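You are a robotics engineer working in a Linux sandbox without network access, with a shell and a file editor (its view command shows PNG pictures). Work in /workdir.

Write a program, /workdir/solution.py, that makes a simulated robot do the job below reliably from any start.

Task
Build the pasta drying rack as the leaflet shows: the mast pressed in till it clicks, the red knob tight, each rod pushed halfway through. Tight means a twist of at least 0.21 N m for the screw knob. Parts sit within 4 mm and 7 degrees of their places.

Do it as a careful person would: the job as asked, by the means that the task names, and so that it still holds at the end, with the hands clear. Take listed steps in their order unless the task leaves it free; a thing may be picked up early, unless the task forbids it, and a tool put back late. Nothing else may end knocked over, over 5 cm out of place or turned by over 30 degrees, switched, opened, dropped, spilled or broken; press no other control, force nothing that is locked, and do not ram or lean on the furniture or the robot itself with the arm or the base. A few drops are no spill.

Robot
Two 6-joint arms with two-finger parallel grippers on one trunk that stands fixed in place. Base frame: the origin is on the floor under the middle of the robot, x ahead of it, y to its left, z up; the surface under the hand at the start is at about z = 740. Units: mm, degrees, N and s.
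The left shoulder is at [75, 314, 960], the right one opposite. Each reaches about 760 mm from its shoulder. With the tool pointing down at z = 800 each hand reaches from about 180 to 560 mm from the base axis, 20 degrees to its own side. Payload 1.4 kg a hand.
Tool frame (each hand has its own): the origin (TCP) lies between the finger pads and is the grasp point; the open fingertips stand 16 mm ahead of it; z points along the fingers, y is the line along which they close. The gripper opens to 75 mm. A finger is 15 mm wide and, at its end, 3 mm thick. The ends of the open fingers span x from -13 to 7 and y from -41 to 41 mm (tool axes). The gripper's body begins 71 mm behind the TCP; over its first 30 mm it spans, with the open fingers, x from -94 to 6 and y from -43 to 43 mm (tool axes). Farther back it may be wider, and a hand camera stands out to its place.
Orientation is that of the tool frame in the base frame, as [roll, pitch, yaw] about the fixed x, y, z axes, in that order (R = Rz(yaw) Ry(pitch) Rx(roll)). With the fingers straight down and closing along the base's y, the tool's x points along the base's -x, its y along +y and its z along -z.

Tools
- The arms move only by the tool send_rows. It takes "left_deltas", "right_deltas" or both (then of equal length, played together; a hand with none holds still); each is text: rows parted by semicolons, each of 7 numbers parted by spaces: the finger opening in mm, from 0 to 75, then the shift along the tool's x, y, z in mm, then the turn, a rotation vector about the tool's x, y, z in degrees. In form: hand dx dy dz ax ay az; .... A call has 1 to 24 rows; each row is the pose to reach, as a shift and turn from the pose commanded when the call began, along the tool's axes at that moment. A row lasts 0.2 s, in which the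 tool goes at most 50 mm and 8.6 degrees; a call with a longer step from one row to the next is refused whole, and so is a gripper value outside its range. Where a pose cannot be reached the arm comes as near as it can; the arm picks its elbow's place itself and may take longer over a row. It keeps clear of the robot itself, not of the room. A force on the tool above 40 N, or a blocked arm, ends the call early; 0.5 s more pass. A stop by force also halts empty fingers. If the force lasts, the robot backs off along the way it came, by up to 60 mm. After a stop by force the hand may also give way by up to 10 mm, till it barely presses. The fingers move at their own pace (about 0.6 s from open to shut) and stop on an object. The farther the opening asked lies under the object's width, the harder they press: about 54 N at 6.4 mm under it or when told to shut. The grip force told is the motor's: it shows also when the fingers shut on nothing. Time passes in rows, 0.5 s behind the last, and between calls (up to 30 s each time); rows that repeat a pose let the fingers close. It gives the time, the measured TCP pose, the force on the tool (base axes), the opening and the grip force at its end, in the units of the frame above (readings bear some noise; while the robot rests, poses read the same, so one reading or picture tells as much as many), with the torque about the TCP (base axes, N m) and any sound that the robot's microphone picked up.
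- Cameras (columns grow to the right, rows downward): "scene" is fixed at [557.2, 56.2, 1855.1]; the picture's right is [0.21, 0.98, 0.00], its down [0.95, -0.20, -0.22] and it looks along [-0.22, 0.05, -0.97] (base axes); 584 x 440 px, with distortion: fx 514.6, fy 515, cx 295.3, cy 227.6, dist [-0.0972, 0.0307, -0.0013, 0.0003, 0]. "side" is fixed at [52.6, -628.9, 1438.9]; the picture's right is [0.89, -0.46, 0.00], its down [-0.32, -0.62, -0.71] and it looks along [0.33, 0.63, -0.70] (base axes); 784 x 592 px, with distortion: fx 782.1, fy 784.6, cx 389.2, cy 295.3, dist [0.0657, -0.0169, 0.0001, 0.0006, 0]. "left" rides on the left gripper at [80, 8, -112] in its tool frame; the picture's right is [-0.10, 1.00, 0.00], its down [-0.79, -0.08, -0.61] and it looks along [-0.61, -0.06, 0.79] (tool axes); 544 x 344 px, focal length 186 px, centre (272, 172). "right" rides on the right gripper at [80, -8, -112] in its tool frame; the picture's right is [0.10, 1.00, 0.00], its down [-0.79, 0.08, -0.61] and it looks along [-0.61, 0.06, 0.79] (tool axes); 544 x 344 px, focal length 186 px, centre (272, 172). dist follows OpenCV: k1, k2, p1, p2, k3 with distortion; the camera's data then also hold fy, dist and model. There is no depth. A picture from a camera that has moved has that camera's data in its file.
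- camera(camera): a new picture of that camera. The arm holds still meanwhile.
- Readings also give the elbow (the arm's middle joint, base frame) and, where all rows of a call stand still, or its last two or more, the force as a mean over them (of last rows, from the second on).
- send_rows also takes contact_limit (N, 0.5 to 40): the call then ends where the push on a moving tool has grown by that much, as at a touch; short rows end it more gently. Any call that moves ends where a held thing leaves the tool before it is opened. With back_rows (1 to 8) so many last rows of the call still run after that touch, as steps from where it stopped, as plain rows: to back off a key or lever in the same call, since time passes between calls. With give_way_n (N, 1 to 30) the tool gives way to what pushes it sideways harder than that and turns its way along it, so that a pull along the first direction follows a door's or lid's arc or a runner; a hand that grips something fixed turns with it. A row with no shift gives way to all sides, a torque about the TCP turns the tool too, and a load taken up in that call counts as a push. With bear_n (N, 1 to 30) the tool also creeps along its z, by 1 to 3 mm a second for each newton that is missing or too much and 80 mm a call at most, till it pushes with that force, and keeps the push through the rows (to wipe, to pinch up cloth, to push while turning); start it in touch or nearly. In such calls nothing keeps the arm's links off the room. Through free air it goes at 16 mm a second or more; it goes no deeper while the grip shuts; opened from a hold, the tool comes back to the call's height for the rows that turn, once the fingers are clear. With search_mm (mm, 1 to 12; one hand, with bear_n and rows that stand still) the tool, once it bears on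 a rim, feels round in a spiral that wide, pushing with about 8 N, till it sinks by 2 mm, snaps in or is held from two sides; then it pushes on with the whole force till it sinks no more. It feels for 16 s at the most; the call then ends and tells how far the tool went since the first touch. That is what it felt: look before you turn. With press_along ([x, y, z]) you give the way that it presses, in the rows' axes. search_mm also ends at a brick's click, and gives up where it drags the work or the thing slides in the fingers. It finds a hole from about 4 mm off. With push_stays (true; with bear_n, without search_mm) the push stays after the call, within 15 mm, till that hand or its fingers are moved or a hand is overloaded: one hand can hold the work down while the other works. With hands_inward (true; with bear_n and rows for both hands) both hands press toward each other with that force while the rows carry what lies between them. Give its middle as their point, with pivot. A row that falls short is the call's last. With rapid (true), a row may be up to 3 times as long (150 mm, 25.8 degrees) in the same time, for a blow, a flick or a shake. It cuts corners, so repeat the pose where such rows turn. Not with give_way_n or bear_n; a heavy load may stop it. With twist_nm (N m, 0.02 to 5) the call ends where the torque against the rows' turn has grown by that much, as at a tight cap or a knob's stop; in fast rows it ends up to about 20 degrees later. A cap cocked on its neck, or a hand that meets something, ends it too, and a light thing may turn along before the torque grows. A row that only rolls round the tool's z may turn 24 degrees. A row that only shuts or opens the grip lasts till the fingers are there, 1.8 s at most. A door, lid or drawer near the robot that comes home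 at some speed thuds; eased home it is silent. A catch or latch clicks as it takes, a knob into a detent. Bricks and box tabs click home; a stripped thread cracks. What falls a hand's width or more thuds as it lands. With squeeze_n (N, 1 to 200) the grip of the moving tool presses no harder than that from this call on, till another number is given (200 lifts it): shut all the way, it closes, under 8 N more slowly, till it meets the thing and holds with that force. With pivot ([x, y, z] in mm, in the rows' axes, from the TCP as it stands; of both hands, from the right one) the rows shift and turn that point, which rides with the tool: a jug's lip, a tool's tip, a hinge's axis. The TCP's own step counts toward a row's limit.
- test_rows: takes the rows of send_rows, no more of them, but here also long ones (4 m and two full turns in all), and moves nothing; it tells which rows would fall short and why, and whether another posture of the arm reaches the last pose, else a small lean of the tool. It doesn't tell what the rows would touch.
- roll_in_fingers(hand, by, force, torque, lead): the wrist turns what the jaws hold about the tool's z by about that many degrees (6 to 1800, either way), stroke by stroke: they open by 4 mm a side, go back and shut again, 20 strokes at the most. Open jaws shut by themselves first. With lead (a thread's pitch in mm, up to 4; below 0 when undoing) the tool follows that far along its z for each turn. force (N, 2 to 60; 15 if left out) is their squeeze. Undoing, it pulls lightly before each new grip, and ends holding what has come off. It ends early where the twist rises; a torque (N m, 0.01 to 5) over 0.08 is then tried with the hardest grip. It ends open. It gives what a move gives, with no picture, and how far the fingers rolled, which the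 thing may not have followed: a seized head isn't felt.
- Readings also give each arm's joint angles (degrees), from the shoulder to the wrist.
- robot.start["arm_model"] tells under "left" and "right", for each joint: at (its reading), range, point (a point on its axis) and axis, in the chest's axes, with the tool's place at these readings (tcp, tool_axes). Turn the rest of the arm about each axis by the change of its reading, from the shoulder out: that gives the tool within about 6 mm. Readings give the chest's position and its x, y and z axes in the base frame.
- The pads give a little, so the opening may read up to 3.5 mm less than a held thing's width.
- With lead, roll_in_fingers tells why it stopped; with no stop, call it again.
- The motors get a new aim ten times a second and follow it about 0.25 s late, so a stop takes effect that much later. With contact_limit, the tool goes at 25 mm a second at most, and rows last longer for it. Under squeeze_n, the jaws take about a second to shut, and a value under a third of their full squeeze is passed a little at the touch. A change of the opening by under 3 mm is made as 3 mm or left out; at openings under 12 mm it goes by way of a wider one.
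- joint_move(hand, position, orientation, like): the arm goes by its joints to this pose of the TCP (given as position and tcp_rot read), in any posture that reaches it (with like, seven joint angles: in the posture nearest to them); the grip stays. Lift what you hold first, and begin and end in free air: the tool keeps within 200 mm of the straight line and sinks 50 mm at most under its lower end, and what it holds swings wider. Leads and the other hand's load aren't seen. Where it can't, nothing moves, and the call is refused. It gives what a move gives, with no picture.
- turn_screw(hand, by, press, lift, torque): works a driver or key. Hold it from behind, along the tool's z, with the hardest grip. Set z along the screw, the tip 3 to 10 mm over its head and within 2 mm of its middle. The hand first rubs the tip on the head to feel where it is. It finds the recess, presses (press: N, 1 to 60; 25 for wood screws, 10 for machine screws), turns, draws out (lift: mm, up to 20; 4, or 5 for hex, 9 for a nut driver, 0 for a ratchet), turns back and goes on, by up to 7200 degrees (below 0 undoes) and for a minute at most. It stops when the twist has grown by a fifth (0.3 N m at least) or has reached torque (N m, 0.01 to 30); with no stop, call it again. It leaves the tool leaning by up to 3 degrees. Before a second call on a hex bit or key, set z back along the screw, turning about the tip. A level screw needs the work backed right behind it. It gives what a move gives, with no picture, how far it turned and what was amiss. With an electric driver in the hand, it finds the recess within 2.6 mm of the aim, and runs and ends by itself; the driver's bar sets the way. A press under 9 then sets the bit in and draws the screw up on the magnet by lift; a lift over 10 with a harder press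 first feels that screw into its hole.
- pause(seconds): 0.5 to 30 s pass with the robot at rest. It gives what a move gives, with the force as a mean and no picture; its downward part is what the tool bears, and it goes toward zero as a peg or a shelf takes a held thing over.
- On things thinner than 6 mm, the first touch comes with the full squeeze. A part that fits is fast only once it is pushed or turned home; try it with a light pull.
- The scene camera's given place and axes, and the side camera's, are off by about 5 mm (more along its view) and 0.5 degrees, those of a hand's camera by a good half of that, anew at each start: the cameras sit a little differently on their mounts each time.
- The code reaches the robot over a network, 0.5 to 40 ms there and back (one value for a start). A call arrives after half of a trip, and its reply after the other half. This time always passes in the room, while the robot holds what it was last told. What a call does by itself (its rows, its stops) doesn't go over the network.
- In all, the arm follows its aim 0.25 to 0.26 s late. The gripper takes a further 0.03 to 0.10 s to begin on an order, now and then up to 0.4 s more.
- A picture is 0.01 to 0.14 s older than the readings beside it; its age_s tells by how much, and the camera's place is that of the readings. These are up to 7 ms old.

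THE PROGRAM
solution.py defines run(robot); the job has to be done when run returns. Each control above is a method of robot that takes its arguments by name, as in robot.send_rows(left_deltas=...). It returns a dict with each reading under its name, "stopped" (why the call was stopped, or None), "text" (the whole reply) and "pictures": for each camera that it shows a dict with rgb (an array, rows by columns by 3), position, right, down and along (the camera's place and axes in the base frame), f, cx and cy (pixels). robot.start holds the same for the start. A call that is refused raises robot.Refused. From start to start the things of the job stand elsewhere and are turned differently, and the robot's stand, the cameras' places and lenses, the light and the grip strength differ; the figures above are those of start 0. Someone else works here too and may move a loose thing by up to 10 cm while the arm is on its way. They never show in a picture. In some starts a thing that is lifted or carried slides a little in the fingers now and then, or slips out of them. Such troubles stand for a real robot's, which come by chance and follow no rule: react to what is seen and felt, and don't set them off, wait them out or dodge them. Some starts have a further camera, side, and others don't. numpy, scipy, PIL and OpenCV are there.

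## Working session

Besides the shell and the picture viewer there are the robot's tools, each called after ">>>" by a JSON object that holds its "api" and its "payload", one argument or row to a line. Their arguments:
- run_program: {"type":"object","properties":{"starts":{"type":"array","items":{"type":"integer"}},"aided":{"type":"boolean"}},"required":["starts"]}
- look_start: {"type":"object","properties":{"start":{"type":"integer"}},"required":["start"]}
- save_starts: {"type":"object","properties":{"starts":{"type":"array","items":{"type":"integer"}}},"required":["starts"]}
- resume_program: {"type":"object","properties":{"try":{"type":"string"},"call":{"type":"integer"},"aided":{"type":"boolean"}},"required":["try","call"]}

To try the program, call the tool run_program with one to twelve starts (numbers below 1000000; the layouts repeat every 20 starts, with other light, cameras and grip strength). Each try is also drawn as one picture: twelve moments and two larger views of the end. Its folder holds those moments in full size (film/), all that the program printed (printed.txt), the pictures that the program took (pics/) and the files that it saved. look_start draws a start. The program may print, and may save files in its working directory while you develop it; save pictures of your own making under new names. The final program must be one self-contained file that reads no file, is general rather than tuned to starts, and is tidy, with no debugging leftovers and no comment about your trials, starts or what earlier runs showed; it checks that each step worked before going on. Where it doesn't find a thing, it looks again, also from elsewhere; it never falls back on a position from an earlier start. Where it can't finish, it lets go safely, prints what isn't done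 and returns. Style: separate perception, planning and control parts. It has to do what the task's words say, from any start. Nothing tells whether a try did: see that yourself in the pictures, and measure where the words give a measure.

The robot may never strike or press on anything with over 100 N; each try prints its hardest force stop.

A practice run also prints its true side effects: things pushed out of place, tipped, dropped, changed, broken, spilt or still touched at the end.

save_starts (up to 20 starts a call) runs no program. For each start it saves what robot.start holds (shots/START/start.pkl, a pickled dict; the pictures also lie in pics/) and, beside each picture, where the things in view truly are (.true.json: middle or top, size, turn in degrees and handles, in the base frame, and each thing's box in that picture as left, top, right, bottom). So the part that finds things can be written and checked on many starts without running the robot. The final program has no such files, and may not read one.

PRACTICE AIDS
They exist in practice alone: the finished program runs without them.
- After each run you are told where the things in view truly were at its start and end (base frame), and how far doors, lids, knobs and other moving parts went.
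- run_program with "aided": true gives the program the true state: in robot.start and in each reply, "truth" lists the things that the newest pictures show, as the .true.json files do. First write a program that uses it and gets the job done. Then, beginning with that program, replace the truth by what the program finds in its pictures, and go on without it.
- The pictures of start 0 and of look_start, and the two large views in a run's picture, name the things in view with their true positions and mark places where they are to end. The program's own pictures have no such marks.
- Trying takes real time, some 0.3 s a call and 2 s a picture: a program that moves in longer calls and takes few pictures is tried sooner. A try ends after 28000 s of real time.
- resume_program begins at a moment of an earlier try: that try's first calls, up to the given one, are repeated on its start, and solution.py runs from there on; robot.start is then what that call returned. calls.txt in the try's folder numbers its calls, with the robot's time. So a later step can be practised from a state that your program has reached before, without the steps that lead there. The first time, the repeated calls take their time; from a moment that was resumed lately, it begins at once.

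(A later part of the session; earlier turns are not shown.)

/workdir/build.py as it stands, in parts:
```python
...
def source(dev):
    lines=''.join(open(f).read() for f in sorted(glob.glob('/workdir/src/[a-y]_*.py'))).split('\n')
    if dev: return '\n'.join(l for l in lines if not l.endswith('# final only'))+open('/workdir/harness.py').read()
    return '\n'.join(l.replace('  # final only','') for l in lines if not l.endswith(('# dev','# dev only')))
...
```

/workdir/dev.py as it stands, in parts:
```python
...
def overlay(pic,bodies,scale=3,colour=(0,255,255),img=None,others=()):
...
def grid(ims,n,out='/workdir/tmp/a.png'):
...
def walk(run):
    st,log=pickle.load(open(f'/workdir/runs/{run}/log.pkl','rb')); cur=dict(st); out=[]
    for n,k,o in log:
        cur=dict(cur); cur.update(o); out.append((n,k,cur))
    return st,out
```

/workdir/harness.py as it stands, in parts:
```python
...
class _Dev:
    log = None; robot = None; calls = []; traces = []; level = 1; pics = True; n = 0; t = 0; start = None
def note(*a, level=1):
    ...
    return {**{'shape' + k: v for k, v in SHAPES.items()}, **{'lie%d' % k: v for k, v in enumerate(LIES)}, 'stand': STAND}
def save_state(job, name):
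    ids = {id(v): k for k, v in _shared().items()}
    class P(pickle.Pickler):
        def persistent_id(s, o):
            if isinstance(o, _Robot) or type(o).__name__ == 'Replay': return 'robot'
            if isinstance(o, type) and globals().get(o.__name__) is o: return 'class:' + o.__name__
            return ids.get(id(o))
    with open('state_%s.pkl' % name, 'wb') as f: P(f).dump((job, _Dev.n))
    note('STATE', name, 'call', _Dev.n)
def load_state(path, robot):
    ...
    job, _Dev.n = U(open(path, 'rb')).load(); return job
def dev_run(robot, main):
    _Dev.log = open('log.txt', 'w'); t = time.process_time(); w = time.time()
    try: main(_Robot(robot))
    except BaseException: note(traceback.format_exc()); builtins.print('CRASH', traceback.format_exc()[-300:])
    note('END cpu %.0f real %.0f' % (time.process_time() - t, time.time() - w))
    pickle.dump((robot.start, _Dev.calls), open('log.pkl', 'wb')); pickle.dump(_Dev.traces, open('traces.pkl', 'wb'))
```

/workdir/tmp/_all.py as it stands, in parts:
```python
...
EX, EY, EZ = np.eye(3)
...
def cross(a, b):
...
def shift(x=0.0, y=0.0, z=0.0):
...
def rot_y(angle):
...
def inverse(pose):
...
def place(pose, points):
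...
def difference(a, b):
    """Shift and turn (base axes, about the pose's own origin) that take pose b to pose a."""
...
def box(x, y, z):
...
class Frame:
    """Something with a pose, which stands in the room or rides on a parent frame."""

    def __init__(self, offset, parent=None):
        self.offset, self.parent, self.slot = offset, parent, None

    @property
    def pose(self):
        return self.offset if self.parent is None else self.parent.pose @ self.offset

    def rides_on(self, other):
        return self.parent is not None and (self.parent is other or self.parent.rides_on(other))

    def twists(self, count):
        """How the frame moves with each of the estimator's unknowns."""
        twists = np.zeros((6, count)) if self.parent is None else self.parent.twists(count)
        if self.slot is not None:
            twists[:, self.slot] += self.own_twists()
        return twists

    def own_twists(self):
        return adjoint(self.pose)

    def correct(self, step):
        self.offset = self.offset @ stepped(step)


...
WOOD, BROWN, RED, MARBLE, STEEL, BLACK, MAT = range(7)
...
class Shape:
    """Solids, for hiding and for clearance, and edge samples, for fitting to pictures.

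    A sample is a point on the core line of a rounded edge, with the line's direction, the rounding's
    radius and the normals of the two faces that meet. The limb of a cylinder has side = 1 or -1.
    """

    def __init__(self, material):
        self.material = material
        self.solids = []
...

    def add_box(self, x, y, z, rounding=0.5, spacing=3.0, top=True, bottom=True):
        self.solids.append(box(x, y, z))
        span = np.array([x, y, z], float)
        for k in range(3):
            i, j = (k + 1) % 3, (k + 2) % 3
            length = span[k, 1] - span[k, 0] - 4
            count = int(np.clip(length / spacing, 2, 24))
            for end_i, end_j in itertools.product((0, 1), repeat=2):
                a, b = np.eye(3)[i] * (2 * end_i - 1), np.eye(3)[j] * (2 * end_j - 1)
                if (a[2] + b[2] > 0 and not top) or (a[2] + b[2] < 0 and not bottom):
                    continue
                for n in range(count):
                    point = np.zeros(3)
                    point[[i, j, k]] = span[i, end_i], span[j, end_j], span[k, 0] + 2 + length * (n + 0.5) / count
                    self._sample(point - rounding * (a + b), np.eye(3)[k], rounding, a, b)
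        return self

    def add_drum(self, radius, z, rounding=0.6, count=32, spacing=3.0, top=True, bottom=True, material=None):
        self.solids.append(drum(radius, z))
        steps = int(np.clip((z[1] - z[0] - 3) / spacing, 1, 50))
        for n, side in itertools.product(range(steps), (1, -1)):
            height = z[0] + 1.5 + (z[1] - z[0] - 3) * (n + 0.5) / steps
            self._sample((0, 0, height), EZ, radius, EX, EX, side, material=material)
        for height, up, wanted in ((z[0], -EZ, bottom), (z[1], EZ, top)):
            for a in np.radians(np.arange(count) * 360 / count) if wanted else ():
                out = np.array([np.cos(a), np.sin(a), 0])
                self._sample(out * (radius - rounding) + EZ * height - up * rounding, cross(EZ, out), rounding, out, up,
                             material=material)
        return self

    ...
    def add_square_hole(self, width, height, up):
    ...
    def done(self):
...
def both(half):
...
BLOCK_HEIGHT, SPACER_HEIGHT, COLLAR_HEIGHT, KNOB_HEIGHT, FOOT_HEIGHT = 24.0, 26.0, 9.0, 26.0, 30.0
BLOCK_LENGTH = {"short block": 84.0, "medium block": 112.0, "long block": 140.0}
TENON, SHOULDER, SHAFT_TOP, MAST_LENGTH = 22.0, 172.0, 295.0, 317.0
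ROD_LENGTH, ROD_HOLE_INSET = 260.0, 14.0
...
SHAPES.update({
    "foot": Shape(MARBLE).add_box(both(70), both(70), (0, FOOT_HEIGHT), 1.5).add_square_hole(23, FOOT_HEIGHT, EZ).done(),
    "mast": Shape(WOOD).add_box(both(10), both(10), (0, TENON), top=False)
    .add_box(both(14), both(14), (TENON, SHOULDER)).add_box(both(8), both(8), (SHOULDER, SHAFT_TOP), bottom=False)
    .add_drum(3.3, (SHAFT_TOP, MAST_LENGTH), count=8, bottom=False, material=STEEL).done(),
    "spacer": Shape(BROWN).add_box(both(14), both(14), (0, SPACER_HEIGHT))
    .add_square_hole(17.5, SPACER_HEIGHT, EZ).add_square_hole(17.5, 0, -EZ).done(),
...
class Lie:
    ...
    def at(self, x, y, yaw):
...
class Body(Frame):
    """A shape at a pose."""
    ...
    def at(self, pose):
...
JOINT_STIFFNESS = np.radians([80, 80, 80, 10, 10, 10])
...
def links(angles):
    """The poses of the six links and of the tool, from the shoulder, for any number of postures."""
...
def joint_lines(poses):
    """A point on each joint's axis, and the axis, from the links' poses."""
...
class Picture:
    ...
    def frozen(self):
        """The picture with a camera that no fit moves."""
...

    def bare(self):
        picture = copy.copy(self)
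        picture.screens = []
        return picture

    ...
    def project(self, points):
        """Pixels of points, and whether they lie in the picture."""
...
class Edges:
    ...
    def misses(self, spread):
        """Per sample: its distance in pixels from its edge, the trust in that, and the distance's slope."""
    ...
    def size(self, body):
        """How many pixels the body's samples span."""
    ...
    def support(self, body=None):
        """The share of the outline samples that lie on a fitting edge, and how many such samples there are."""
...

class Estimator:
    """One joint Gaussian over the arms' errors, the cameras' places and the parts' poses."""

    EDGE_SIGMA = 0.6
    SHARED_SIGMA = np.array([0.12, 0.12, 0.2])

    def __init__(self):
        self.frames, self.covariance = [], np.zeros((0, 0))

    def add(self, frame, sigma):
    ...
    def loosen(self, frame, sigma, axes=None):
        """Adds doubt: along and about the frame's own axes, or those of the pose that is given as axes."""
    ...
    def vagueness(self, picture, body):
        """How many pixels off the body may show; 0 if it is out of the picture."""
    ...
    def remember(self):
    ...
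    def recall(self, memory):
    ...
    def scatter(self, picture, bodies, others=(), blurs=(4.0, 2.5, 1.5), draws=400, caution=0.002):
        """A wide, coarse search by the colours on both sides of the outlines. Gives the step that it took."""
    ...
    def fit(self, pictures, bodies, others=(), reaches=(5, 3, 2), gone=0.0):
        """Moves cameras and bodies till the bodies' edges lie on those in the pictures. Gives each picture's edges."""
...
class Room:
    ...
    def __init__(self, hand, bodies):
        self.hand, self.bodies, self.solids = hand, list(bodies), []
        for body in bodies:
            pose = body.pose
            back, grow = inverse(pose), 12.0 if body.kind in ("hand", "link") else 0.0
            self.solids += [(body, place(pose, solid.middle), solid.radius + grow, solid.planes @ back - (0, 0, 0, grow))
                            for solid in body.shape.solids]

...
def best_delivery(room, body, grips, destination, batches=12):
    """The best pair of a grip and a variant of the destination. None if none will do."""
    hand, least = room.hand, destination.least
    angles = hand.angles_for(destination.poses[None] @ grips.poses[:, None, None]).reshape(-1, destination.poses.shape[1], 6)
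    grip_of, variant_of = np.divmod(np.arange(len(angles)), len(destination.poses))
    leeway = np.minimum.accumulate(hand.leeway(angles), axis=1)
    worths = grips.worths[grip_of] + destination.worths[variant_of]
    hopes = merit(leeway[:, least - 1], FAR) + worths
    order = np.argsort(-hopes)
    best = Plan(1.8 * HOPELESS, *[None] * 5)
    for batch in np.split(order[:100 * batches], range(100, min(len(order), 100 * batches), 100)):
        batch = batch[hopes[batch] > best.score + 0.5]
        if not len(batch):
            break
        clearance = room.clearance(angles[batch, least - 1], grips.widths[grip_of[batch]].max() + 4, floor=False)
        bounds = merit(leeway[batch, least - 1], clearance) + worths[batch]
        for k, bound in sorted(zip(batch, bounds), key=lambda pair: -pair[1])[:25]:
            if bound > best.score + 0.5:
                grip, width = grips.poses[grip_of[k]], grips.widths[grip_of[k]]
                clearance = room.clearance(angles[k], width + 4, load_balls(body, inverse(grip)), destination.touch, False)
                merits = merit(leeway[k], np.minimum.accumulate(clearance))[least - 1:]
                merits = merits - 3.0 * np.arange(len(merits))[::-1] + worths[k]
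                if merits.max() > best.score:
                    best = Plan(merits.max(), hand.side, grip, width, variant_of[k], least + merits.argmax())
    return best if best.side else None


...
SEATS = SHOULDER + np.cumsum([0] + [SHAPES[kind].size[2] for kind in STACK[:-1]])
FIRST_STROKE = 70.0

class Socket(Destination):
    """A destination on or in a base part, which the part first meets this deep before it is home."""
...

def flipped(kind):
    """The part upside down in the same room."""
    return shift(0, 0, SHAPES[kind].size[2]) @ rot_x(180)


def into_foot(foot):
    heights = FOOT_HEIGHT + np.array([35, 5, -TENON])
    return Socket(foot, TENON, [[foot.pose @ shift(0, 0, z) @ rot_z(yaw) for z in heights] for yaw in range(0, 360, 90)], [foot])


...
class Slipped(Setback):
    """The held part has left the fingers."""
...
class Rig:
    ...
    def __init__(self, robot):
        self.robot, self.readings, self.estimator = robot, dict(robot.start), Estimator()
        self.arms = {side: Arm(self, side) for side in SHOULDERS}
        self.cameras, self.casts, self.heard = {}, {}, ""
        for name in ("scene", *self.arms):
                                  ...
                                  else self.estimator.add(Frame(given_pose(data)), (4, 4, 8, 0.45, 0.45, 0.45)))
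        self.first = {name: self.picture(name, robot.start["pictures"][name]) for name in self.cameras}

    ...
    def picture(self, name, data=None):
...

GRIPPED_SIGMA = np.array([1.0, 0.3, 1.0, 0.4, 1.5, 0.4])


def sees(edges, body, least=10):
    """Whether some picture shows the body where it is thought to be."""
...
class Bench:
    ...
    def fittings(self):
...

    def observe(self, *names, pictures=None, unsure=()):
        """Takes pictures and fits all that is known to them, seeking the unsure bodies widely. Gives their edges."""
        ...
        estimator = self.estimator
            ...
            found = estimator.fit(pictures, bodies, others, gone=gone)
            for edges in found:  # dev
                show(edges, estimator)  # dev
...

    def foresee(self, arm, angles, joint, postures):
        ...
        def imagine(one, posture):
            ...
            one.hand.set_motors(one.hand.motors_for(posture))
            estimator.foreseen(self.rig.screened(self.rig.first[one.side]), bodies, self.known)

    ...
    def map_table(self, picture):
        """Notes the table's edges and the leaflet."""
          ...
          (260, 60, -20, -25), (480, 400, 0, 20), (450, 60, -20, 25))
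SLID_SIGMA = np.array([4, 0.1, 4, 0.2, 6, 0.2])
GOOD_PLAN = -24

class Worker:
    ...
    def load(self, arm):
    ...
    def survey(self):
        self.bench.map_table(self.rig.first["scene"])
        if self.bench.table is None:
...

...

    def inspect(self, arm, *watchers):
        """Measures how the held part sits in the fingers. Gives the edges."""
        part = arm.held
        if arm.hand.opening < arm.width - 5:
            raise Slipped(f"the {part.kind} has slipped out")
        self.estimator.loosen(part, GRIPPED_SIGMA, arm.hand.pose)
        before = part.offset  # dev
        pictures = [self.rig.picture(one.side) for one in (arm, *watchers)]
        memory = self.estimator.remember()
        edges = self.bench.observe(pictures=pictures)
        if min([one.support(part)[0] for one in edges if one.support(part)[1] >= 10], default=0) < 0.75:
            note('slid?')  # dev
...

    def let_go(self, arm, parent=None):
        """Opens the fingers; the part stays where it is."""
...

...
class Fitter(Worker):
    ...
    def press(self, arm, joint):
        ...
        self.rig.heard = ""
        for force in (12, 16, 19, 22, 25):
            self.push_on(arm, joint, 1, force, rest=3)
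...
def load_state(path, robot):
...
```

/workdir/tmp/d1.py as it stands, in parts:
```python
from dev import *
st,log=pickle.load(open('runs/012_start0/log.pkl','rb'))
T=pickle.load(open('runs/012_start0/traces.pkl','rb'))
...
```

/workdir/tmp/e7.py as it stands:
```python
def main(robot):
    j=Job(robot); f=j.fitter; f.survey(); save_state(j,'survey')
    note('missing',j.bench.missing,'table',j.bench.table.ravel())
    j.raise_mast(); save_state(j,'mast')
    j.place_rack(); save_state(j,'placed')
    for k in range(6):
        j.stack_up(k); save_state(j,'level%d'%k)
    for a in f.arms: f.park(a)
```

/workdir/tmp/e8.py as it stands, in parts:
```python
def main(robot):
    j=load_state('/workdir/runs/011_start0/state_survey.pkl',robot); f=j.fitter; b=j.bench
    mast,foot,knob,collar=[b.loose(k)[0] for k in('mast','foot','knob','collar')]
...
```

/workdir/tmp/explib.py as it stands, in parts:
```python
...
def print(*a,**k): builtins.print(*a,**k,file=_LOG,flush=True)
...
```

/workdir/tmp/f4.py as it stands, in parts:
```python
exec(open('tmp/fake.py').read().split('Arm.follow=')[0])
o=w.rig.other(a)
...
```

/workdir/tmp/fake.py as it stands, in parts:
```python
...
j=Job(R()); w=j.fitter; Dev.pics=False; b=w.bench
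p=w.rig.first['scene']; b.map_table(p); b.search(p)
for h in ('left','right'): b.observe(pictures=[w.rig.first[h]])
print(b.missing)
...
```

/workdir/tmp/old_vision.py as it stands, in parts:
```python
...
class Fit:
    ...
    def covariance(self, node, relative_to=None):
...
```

```bash
cd /workdir && cat > tmp/dims2.py <<'E'
from dev import *
class R: start=None
def pic_at(run,state,side,call,first):
    j=load_state(f'runs/{run}/state_{state}.pkl',R()); st,log=pickle.load(open(f'runs/{run}/log.pkl','rb'))
    p=j.fitter.rig.picture(side,log[call-first][2]['pictures'][side]).frozen(); return j,p
def subs():
    return {'tenon':Shape(WOOD).add_box(both(10.2),both(10.2),(4,22),1.2,top=False,spacing=1.5).done(),
      'post':Shape(WOOD).add_box(both(14),both(14),(22,172),spacing=1.5).done(),
      'shaft':Shape(WOOD).add_box(both(8.2),both(8.2),(172,295),0.5,bottom=False,spacing=1.5).done(),
      'stud':Shape(WOOD).add_drum(2.6,(295,320),count=16,bottom=False,material=STEEL).done()}
ims=[]
for run,state,side,call,first in [('012_start0','tenon0','left',19,18),('012_start0','stud1','left',23,18),('012_start0','stud2','left',25,18),('012_start0','stud3','left',27,18),('011_start0','level0','left',116,1),('011_start0','level1','right',147,1),('011_start0','level2','right',175,1),('011_start0','level2','left',174,1),('011_start0','level3','right',203,1),('011_start0','level4','right',230,1),('011_start0','level4','left',229,1)]:
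    j,p=pic_at(run,state,side,call,first); b=j.bench; mast=[x for x in b.parts if x.kind=='mast'][0]
    E=Estimator(); E.add(p.camera,(.5,.5,.5,.2,.2,.2)); base=E.add(Frame(mast.pose),(.3,.3,2,.2,.2,.2))
    B=[E.add(Body(k,shift(),base,s),(0,0,0.0001 if k=='post' else 3,0,0,0)) for k,s in subs().items()]
    rest=[E.add(Body(x.kind,inverse(mast.pose)@x.pose,base),(.2,.2,.01,.1,.1,.3)) if x.rides_on(mast) else x.at(x.pose) for x in b.parts if x is not mast]
    e=E.fit([p],B+rest,B+rest,(6,4,3,2,2))[0]
    print(state,side,*['%s %.1f+-%.1f'%(x.kind,x.offset[2,3]+{'tenon':4-22,'shaft':295-172,'stud':320-172}[x.kind],np.sqrt(E.covariance[x.slot,x.slot][2,2])) for x in B if x.kind!='post'])
    if state in('tenon0','stud1','stud2','level2','level4'):
        c=p.project(place(mast.pose,(0,0,12 if state=='tenon0' else 300))[None])[0][0].astype(int); im=overlay(p,B+rest,8); im=cv2.copyMakeBorder(im,240,240,240,240,0); ims.append(im[c[1]*8:c[1]*8+480,c[0]*8:c[0]*8+480])
grid(ims,4)
E
./py tmp/dims2.py
```

```text
tenon0 left tenon -19.3+-0.4 shaft 121.0+-1.0 stud 149.7+-1.3
stud1 left tenon -18.0+-3.0 shaft 122.7+-0.5 stud 148.1+-0.7
stud2 left tenon -18.0+-3.0 shaft 121.4+-1.5 stud 149.6+-1.6
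stud3 left tenon -18.0+-3.0 shaft 121.7+-1.5 stud 146.9+-1.8
level0 left tenon -18.0+-3.0 shaft 123.0+-3.0 stud 148.0+-3.0
level1 right tenon -18.0+-3.0 shaft 122.6+-0.5 stud 149.1+-0.8
level2 right tenon -18.0+-3.0 shaft 123.2+-0.4 stud 148.0+-0.6
level2 left tenon -18.0+-3.0 shaft 123.8+-0.4 stud 148.3+-0.6
level3 right tenon -18.0+-3.0 shaft 121.9+-0.5 stud 148.9+-0.4
level4 right tenon -18.0+-3.0 shaft 123.0+-3.0 stud 148.8+-0.7
level4 left tenon -18.0+-3.0 shaft 123.0+-3.0 stud 146.3+-0.3
```

View /workdir/tmp/a.png

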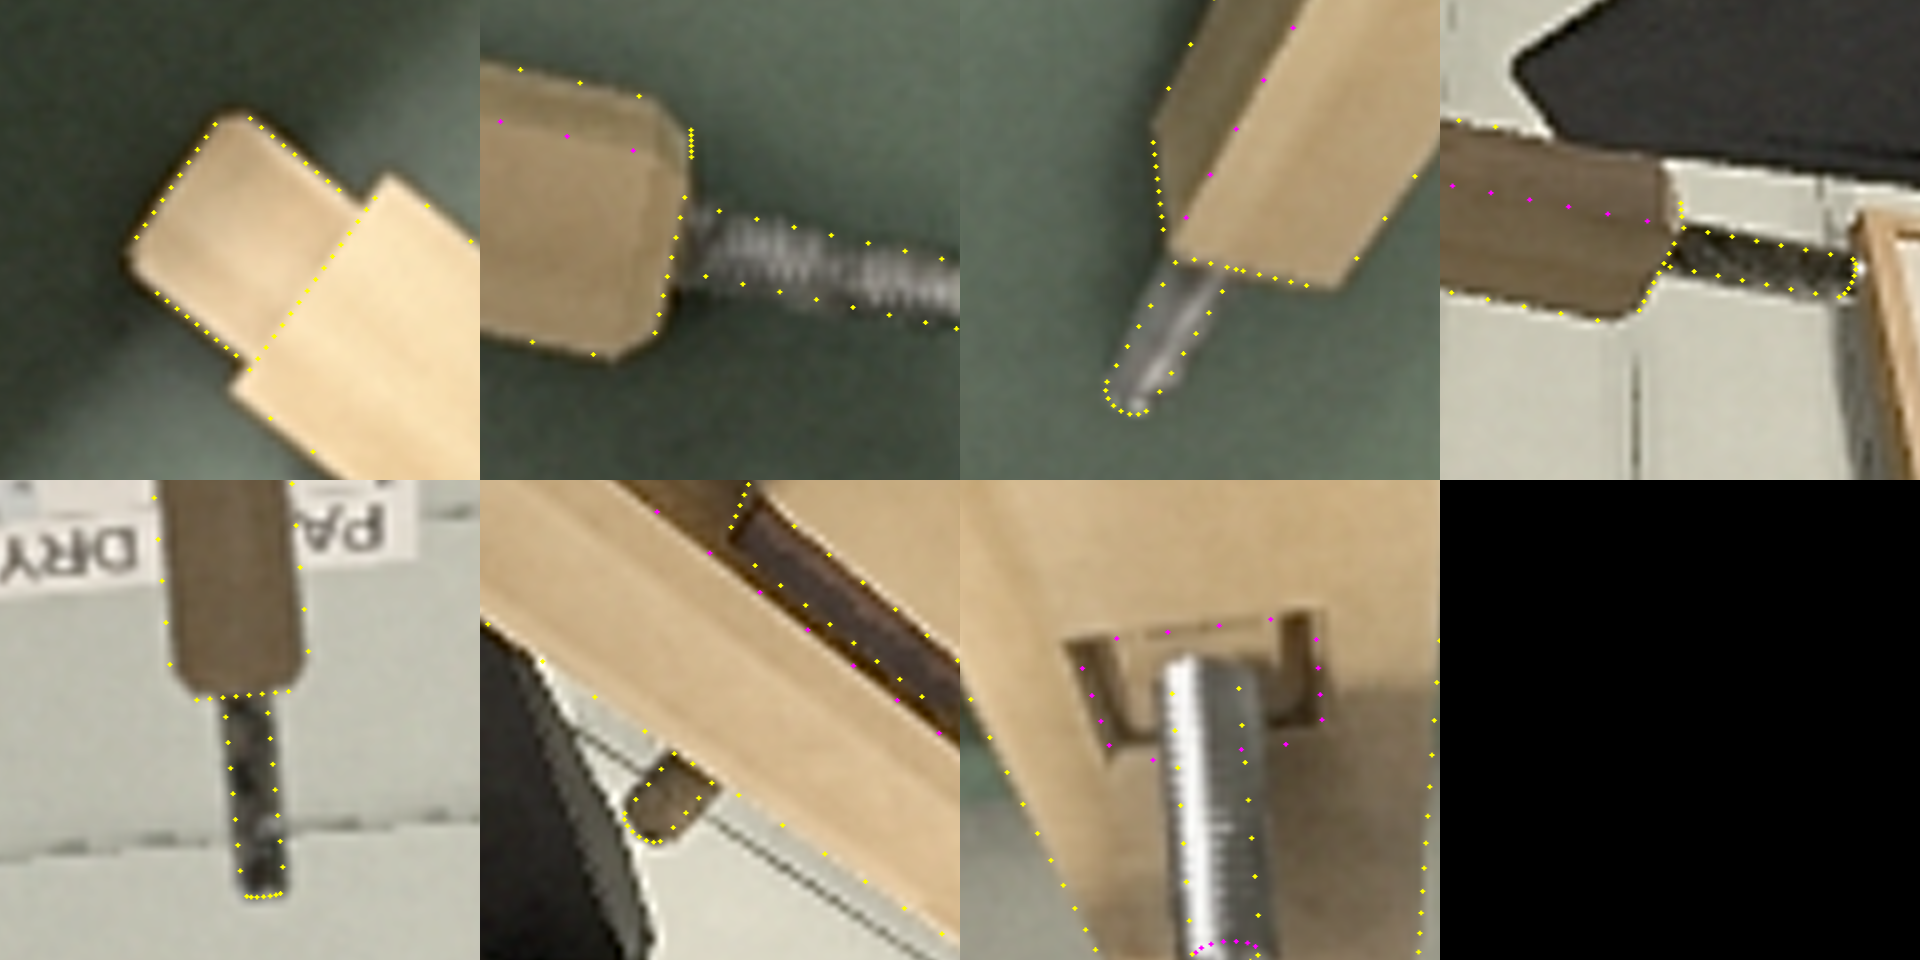

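```bash
cd /workdir && cat > sub.py <<'E'
def sub(f,a,b,n=1):
    f='/workdir/'+(f if '/' in f or f.endswith('.py') else [x for x in __import__('glob').glob('src/%s_*.py'%f,root_dir='/workdir')][0])
    s=open(f).read(); assert a in s,(f,a); open(f,'w').write(s.replace(a,b,n))
def between(f,a,b,new):
    f='/workdir/'+(f if '/' in f or f.endswith('.py') else [x for x in __import__('glob').glob('src/%s_*.py'%f,root_dir='/workdir')][0])
    s=open(f).read(); i=s.index(a); k=s.index(b,i+1) if b else len(s); open(f,'w').write(s[:i]+new+s[k:])
E
python3 - <<'E'
from sub import *
sub('b','TENON, SHOULDER, SHAFT_TOP, MAST_LENGTH = 22.0, 172.0, 295.0, 317.0','TENON, SHOULDER, SHAFT_TOP, MAST_LENGTH = 18.5, 168.5, 291.5, 317.0')
sub('b','''def add_box(self, x, y, z, rounding=0.5, spacing=3.0, top=True, bottom=True):
        self.solids.append(box(x, y, z))
        span = np.array([x, y, z], float)
        for k in range(3):
            i, j = (k + 1) % 3, (k + 2) % 3
            length = span[k, 1] - span[k, 0] - 4
            count = int(np.clip(length / spacing, 2, 24))
''','''def add_box(self, x, y, z, roundings=(0.5, 0.5, 0.5), top=True, bottom=True):
        self.solids.append(box(x, y, z))
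        span = np.array([x, y, z], float)
        for k, rounding in enumerate(roundings):
            i, j = (k + 1) % 3, (k + 2) % 3
            length = span[k, 1] - span[k, 0] - 4
            count = int(np.clip(length / 3, 2, 24))
''')
sub('b','(0, FOOT_HEIGHT), 1.5).add_square_hole(23, FOOT_HEIGHT, EZ).done(),','(0, FOOT_HEIGHT), (1.5, 1.5, 1.5))\n    .add_square_hole(23, FOOT_HEIGHT, EZ).done(),')
between('b','    "mast": Shape(WOOD)','    "spacer"','''    "mast": Shape(WOOD).add_box(both(10.2), both(10.2), (0, TENON), (2, 2, 0.5), top=False)
    .add_box(both(14), both(14), (TENON, SHOULDER)).add_box(both(8.2), both(8.2), (SHOULDER, SHAFT_TOP), (2.8, 2.8, 0.5), bottom=False)
    .add_drum(3.4, (SHAFT_TOP, MAST_LENGTH), 1.2, count=8, bottom=False, material=STEEL).done(),
''')
sub('b','rounding=0.6, count=32, spacing=3.0, top','rounding=0.6, count=32, top')
sub('b','(z[1] - z[0] - 3) / spacing','(z[1] - z[0] - 3) / 3')
# pictures
sub('d','''    def bare(self):''','''    def blank(self):
        """The picture's lens alone, to tell what the camera would see."""
        picture = copy.copy(self)
        picture.rgb = picture.red = picture.yellow = picture.light = picture._maps = None
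        return picture

    def bare(self):''')
sub('d','''class Estimator:''','''def evidence(found, body):
    """How well the edges that were found bear out the body's pose: about the number of samples for it less those against."""
    total = 0.0
    for edges in found:
        if len(edges) and body in edges.bodies:
            mine = (edges.owner == edges.bodies.index(body)) & (edges.material != STEEL)
            hits = np.minimum(edges.misses(0.6)[1] / np.where(edges.outline, 0.25, 0.12), 1)
            total += np.where(edges.outline, hits - 0.5, 0.7 * hits - 0.2)[mine].sum()
    return total


class Estimator:''')
sub('h','self.first = {name: self.picture(name, robot.start["pictures"][name]) for name in self.cameras}','self.blanks = {side: self.picture(side, robot.start["pictures"][side]).blank() for side in self.arms}')
sub('i','self.rig.first[one.side]','self.rig.blanks[one.side]')
sub('j','self.bench.map_table(self.rig.first["scene"])','self.bench.map_table(self.rig.picture("scene", self.rig.robot.start["pictures"]["scene"]))')
sub('tmp/fake.py',"p=w.rig.first['scene']","p=w.rig.picture('scene',st['pictures']['scene'])")
sub('tmp/fake.py',"w.rig.first[h]","w.rig.picture(h,st['pictures'][h])")
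sub('i','''GRIPPED_SIGMA = np.array([1.0, 0.3, 1.0, 0.4, 1.5, 0.4])
''','''GRIPPED_SIGMA = np.array([0.8, 0.3, 0.8, 0.4, 1.2, 0.4])
SLID_SIGMA = np.array([5, 0.3, 5, 0.4, 6, 0.4])
''')
sub('j','SLID_SIGMA = np.array([4, 0.1, 4, 0.2, 6, 0.2])\n','')
between('i','    def observe(self','            for edges in found:  # dev','''    def _fit(self, pictures, unsure=(), guide=0, gone=0.0):
        """Fits all that is known to the pictures. The unsure bodies are first sought widely in the guiding picture."""
        estimator, bodies = self.estimator, self.known
        others = bodies + self.fittings[:1]
        for picture in pictures:
            blurs = {body: estimator.vagueness(picture, body) for body in bodies if body not in unsure}
            vague = [body for body, blur in blurs.items() if blur > 2.5]
            if 2 * len(vague) > np.count_nonzero(list(blurs.values())):
                gone = gone + estimator.scatter(picture, vague, others, (7, 4, 2.5, 1.5), caution=0.001)
        if unsure:
            gone = gone + estimator.scatter(pictures[guide], list(unsure), others)
        return estimator.fit(pictures, bodies, others, gone=gone)

    def observe_held(self, part, pictures):
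        """Like observe, for a part that may have slid or swung between the fingers."""
        estimator, hand, memory, trials = self.estimator, part.parent, self.estimator.remember(), []
        swings = (10, -10) if part.shape.size.max() < 50 else ()
        for guide, swing in [(None, 0), *((k, 0) for k in range(len(pictures))), *((0, swing) for swing in swings)]:
            estimator.recall(memory)
            part.offset = shift(0, 0, 10) @ rot_y(swing) @ shift(0, 0, -10) @ part.offset
            estimator.loosen(part, GRIPPED_SIGMA if guide is None else SLID_SIGMA, hand.pose)
            found = self._fit(pictures, [] if guide is None else [part], guide)
            trials.append((evidence(found, part), part.offset))
        (usual, at_rest), (best, offset) = trials[0], max(trials, key=lambda trial: trial[0])
        moved = np.linalg.norm(place(offset, part.shape.corners) - place(at_rest, part.shape.corners), axis=1).max()
        note('  trials', np.array([trial[0] for trial in trials]), moved)  # dev
        estimator.recall(memory)
        if best > usual + 2.5 and moved > 1.5:
            part.offset = offset
            estimator.loosen(part, SLID_SIGMA / 2, hand.pose)
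        else:
            estimator.loosen(part, GRIPPED_SIGMA, hand.pose)
        return self.observe(pictures=pictures)

    def observe(self, *names, pictures=None, unsure=()):
        """Takes pictures and fits all that is known to them. Gives the edges of those that fit; loses parts that don't."""
        pictures = pictures or [self.rig.picture(name) for name in names]
        estimator = self.estimator
        while pictures and self.known:
            memory = estimator.remember()
            found = self._fit(pictures, unsure)
''')
between('j','    def inspect(self','    def let_go','''    def inspect(self, arm, *watchers):
        """Measures how the held part sits in the fingers. Tells whether the pictures showed it."""
        part = arm.held
        if arm.hand.opening < arm.width - 5:
            raise Slipped(f"the {part.kind} has slipped out")
        before = part.offset  # dev
        edges = self.bench.observe_held(part, [self.rig.picture(one.side) for one in (arm, *watchers)])
        note('in hand', difference(part.offset, before), np.array([one.support(part) for one in edges]).ravel())  # dev
        return sees(edges, part)

''')
# press merit
sub('g','''    @property
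    def poses(self):
        return self.base.pose @ self.local
''','''    @property
    def poses(self):
        return self.base.pose @ self.local

    def ease(self, hand, angles):
        """What the arm's last postures are worth."""
        return 0.0
''')
sub('g','''def flipped(kind):''','''class PressFit(Socket):
    """An upright socket that takes a firm push, under which the wrist must not bend too far."""

    def ease(self, hand, angles):
        points, axes = joint_lines(hand.parent.pose @ links(np.nan_to_num(angles)))
        bends = np.abs((cross(self.base.middle - points, EZ * SNAP_FORCE / 1000) * axes).sum(-1) / JOINT_STIFFNESS)
        return -np.maximum(bends.max(-1) - 10, 0)


def flipped(kind):''')
sub('g','return Socket(foot, TENON,','return PressFit(foot, TENON,')
sub('g','FIRST_STROKE = 70.0','FIRST_STROKE, SNAP_FORCE = 70.0, 22.0')
sub('g','worths = grips.worths[grip_of] + destination.worths[variant_of]','worths = grips.worths[grip_of] + destination.worths[variant_of] + destination.ease(hand, angles[:, -1])')
sub('f','back, grow = inverse(pose), 12.0 if body.kind in ("hand", "link") else 0.0','back, grow = inverse(pose), {"hand": 12.0, "link": 12.0, "stand": 8.0}.get(body.kind, 0.0)')
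sub('k','for force in (12, 16, 19, 22, 25):','for force in (14, 18, 22, 25, 28):')
# harness
sub('harness.py','def save_state(job, name):','def save_state(job, name, quiet=False):')
sub('harness.py',"    note('STATE', name, 'call', _Dev.n)","    if not quiet: note('STATE', name, 'call', _Dev.n)")
sub('harness.py',"with open('state_%s.pkl' % name, 'wb') as f","os.makedirs('st', exist_ok=True)\n    with open(('st/%s.pkl' if quiet else 'state_%s.pkl') % name, 'wb') as f")
sub('harness.py','def dev_run(robot, main):','''def _snap(cls, name):
    inner = getattr(cls, name)
    def outer(self, *a, **k):
        if _Dev.log and _Dev.snaps: save_state((self, name, a, k), '%04d_%s' % (_Dev.n, name), True)
        return inner(self, *a, **k)
    setattr(cls, name, outer)
for _n in ('inspect', 'confirm'): _snap(Worker, _n)
def dev_run(robot, main):''')
sub('harness.py','level = 1; pics = True;','level = 1; pics = True; snaps = True;')
sub('harness.py',"pickle.dump((robot.start, _Dev.calls), open('log.pkl', 'wb'))","pickle.dump((robot.start, _Dev.calls), open('log.pkl', 'wb')); open('first.txt', 'w').write(str(_Dev.n - len(_Dev.calls) + 1))")
open('dev.py','a').write('''class Replay:
    """Gives back the logged replies from call n+1 on."""
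    Refused=Exception
    def __init__(s,run): s.start,s.log=pickle.load(open(f'/workdir/runs/{run}/log.pkl','rb')); s.first=int(open(f'/workdir/runs/{run}/first.txt').read())
    def __getattr__(s,name):
        def call(**k):
            Dev.n+=1; n,kk,o=s.log[Dev.n-s.first]; assert n==name,(n,name); return o
        return call
def redo(run,n,replay=None):
    f=glob.glob(f'/workdir/runs/{run}/st/%04d_*'%n)[0]; w,name,a,k=load_state(f,replay or Replay(run)); cwd=os.getcwd(); os.chdir('/workdir/tmp')
    try: return w,getattr(w,name)(*a,**k)
    finally: os.chdir(cwd)
''')
E
./py tmp/fake.py 8 | tail -n +16 | cut -c1-150; python3 build.py dev tmp/e7.py
```

```text
2610 linesTraceback (most recent call last):
  File "/workdir/tmp/fake.py", line 11, in <module>
    j.foot=foot=b.loose('foot')[0]; mast=b.loose('mast')[0]; t=time.time()
                                         ~~~~~~~~~~~~~~~^^^
IndexError: list index out of range
```

```bash
cd /workdir && ls && wc -l src/*.py
```

```text
build.py
crop.py
dev.py
harness.py
mont.py
pics
py
runs
shots
solution.py
src
start0
sub.py
tmp
   176 src/a_geometry.py
   161 src/b_parts.py
   187 src/c_arm.py
   428 src/d_vision.py
   180 src/e_finder.py
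   139 src/f_room.py
   417 src/g_grasps.py
   226 src/h_control.py
   176 src/i_bench.py
   266 src/j_skills.py
   116 src/k_mating.py
    61 src/l_job.py
  2533 total
```

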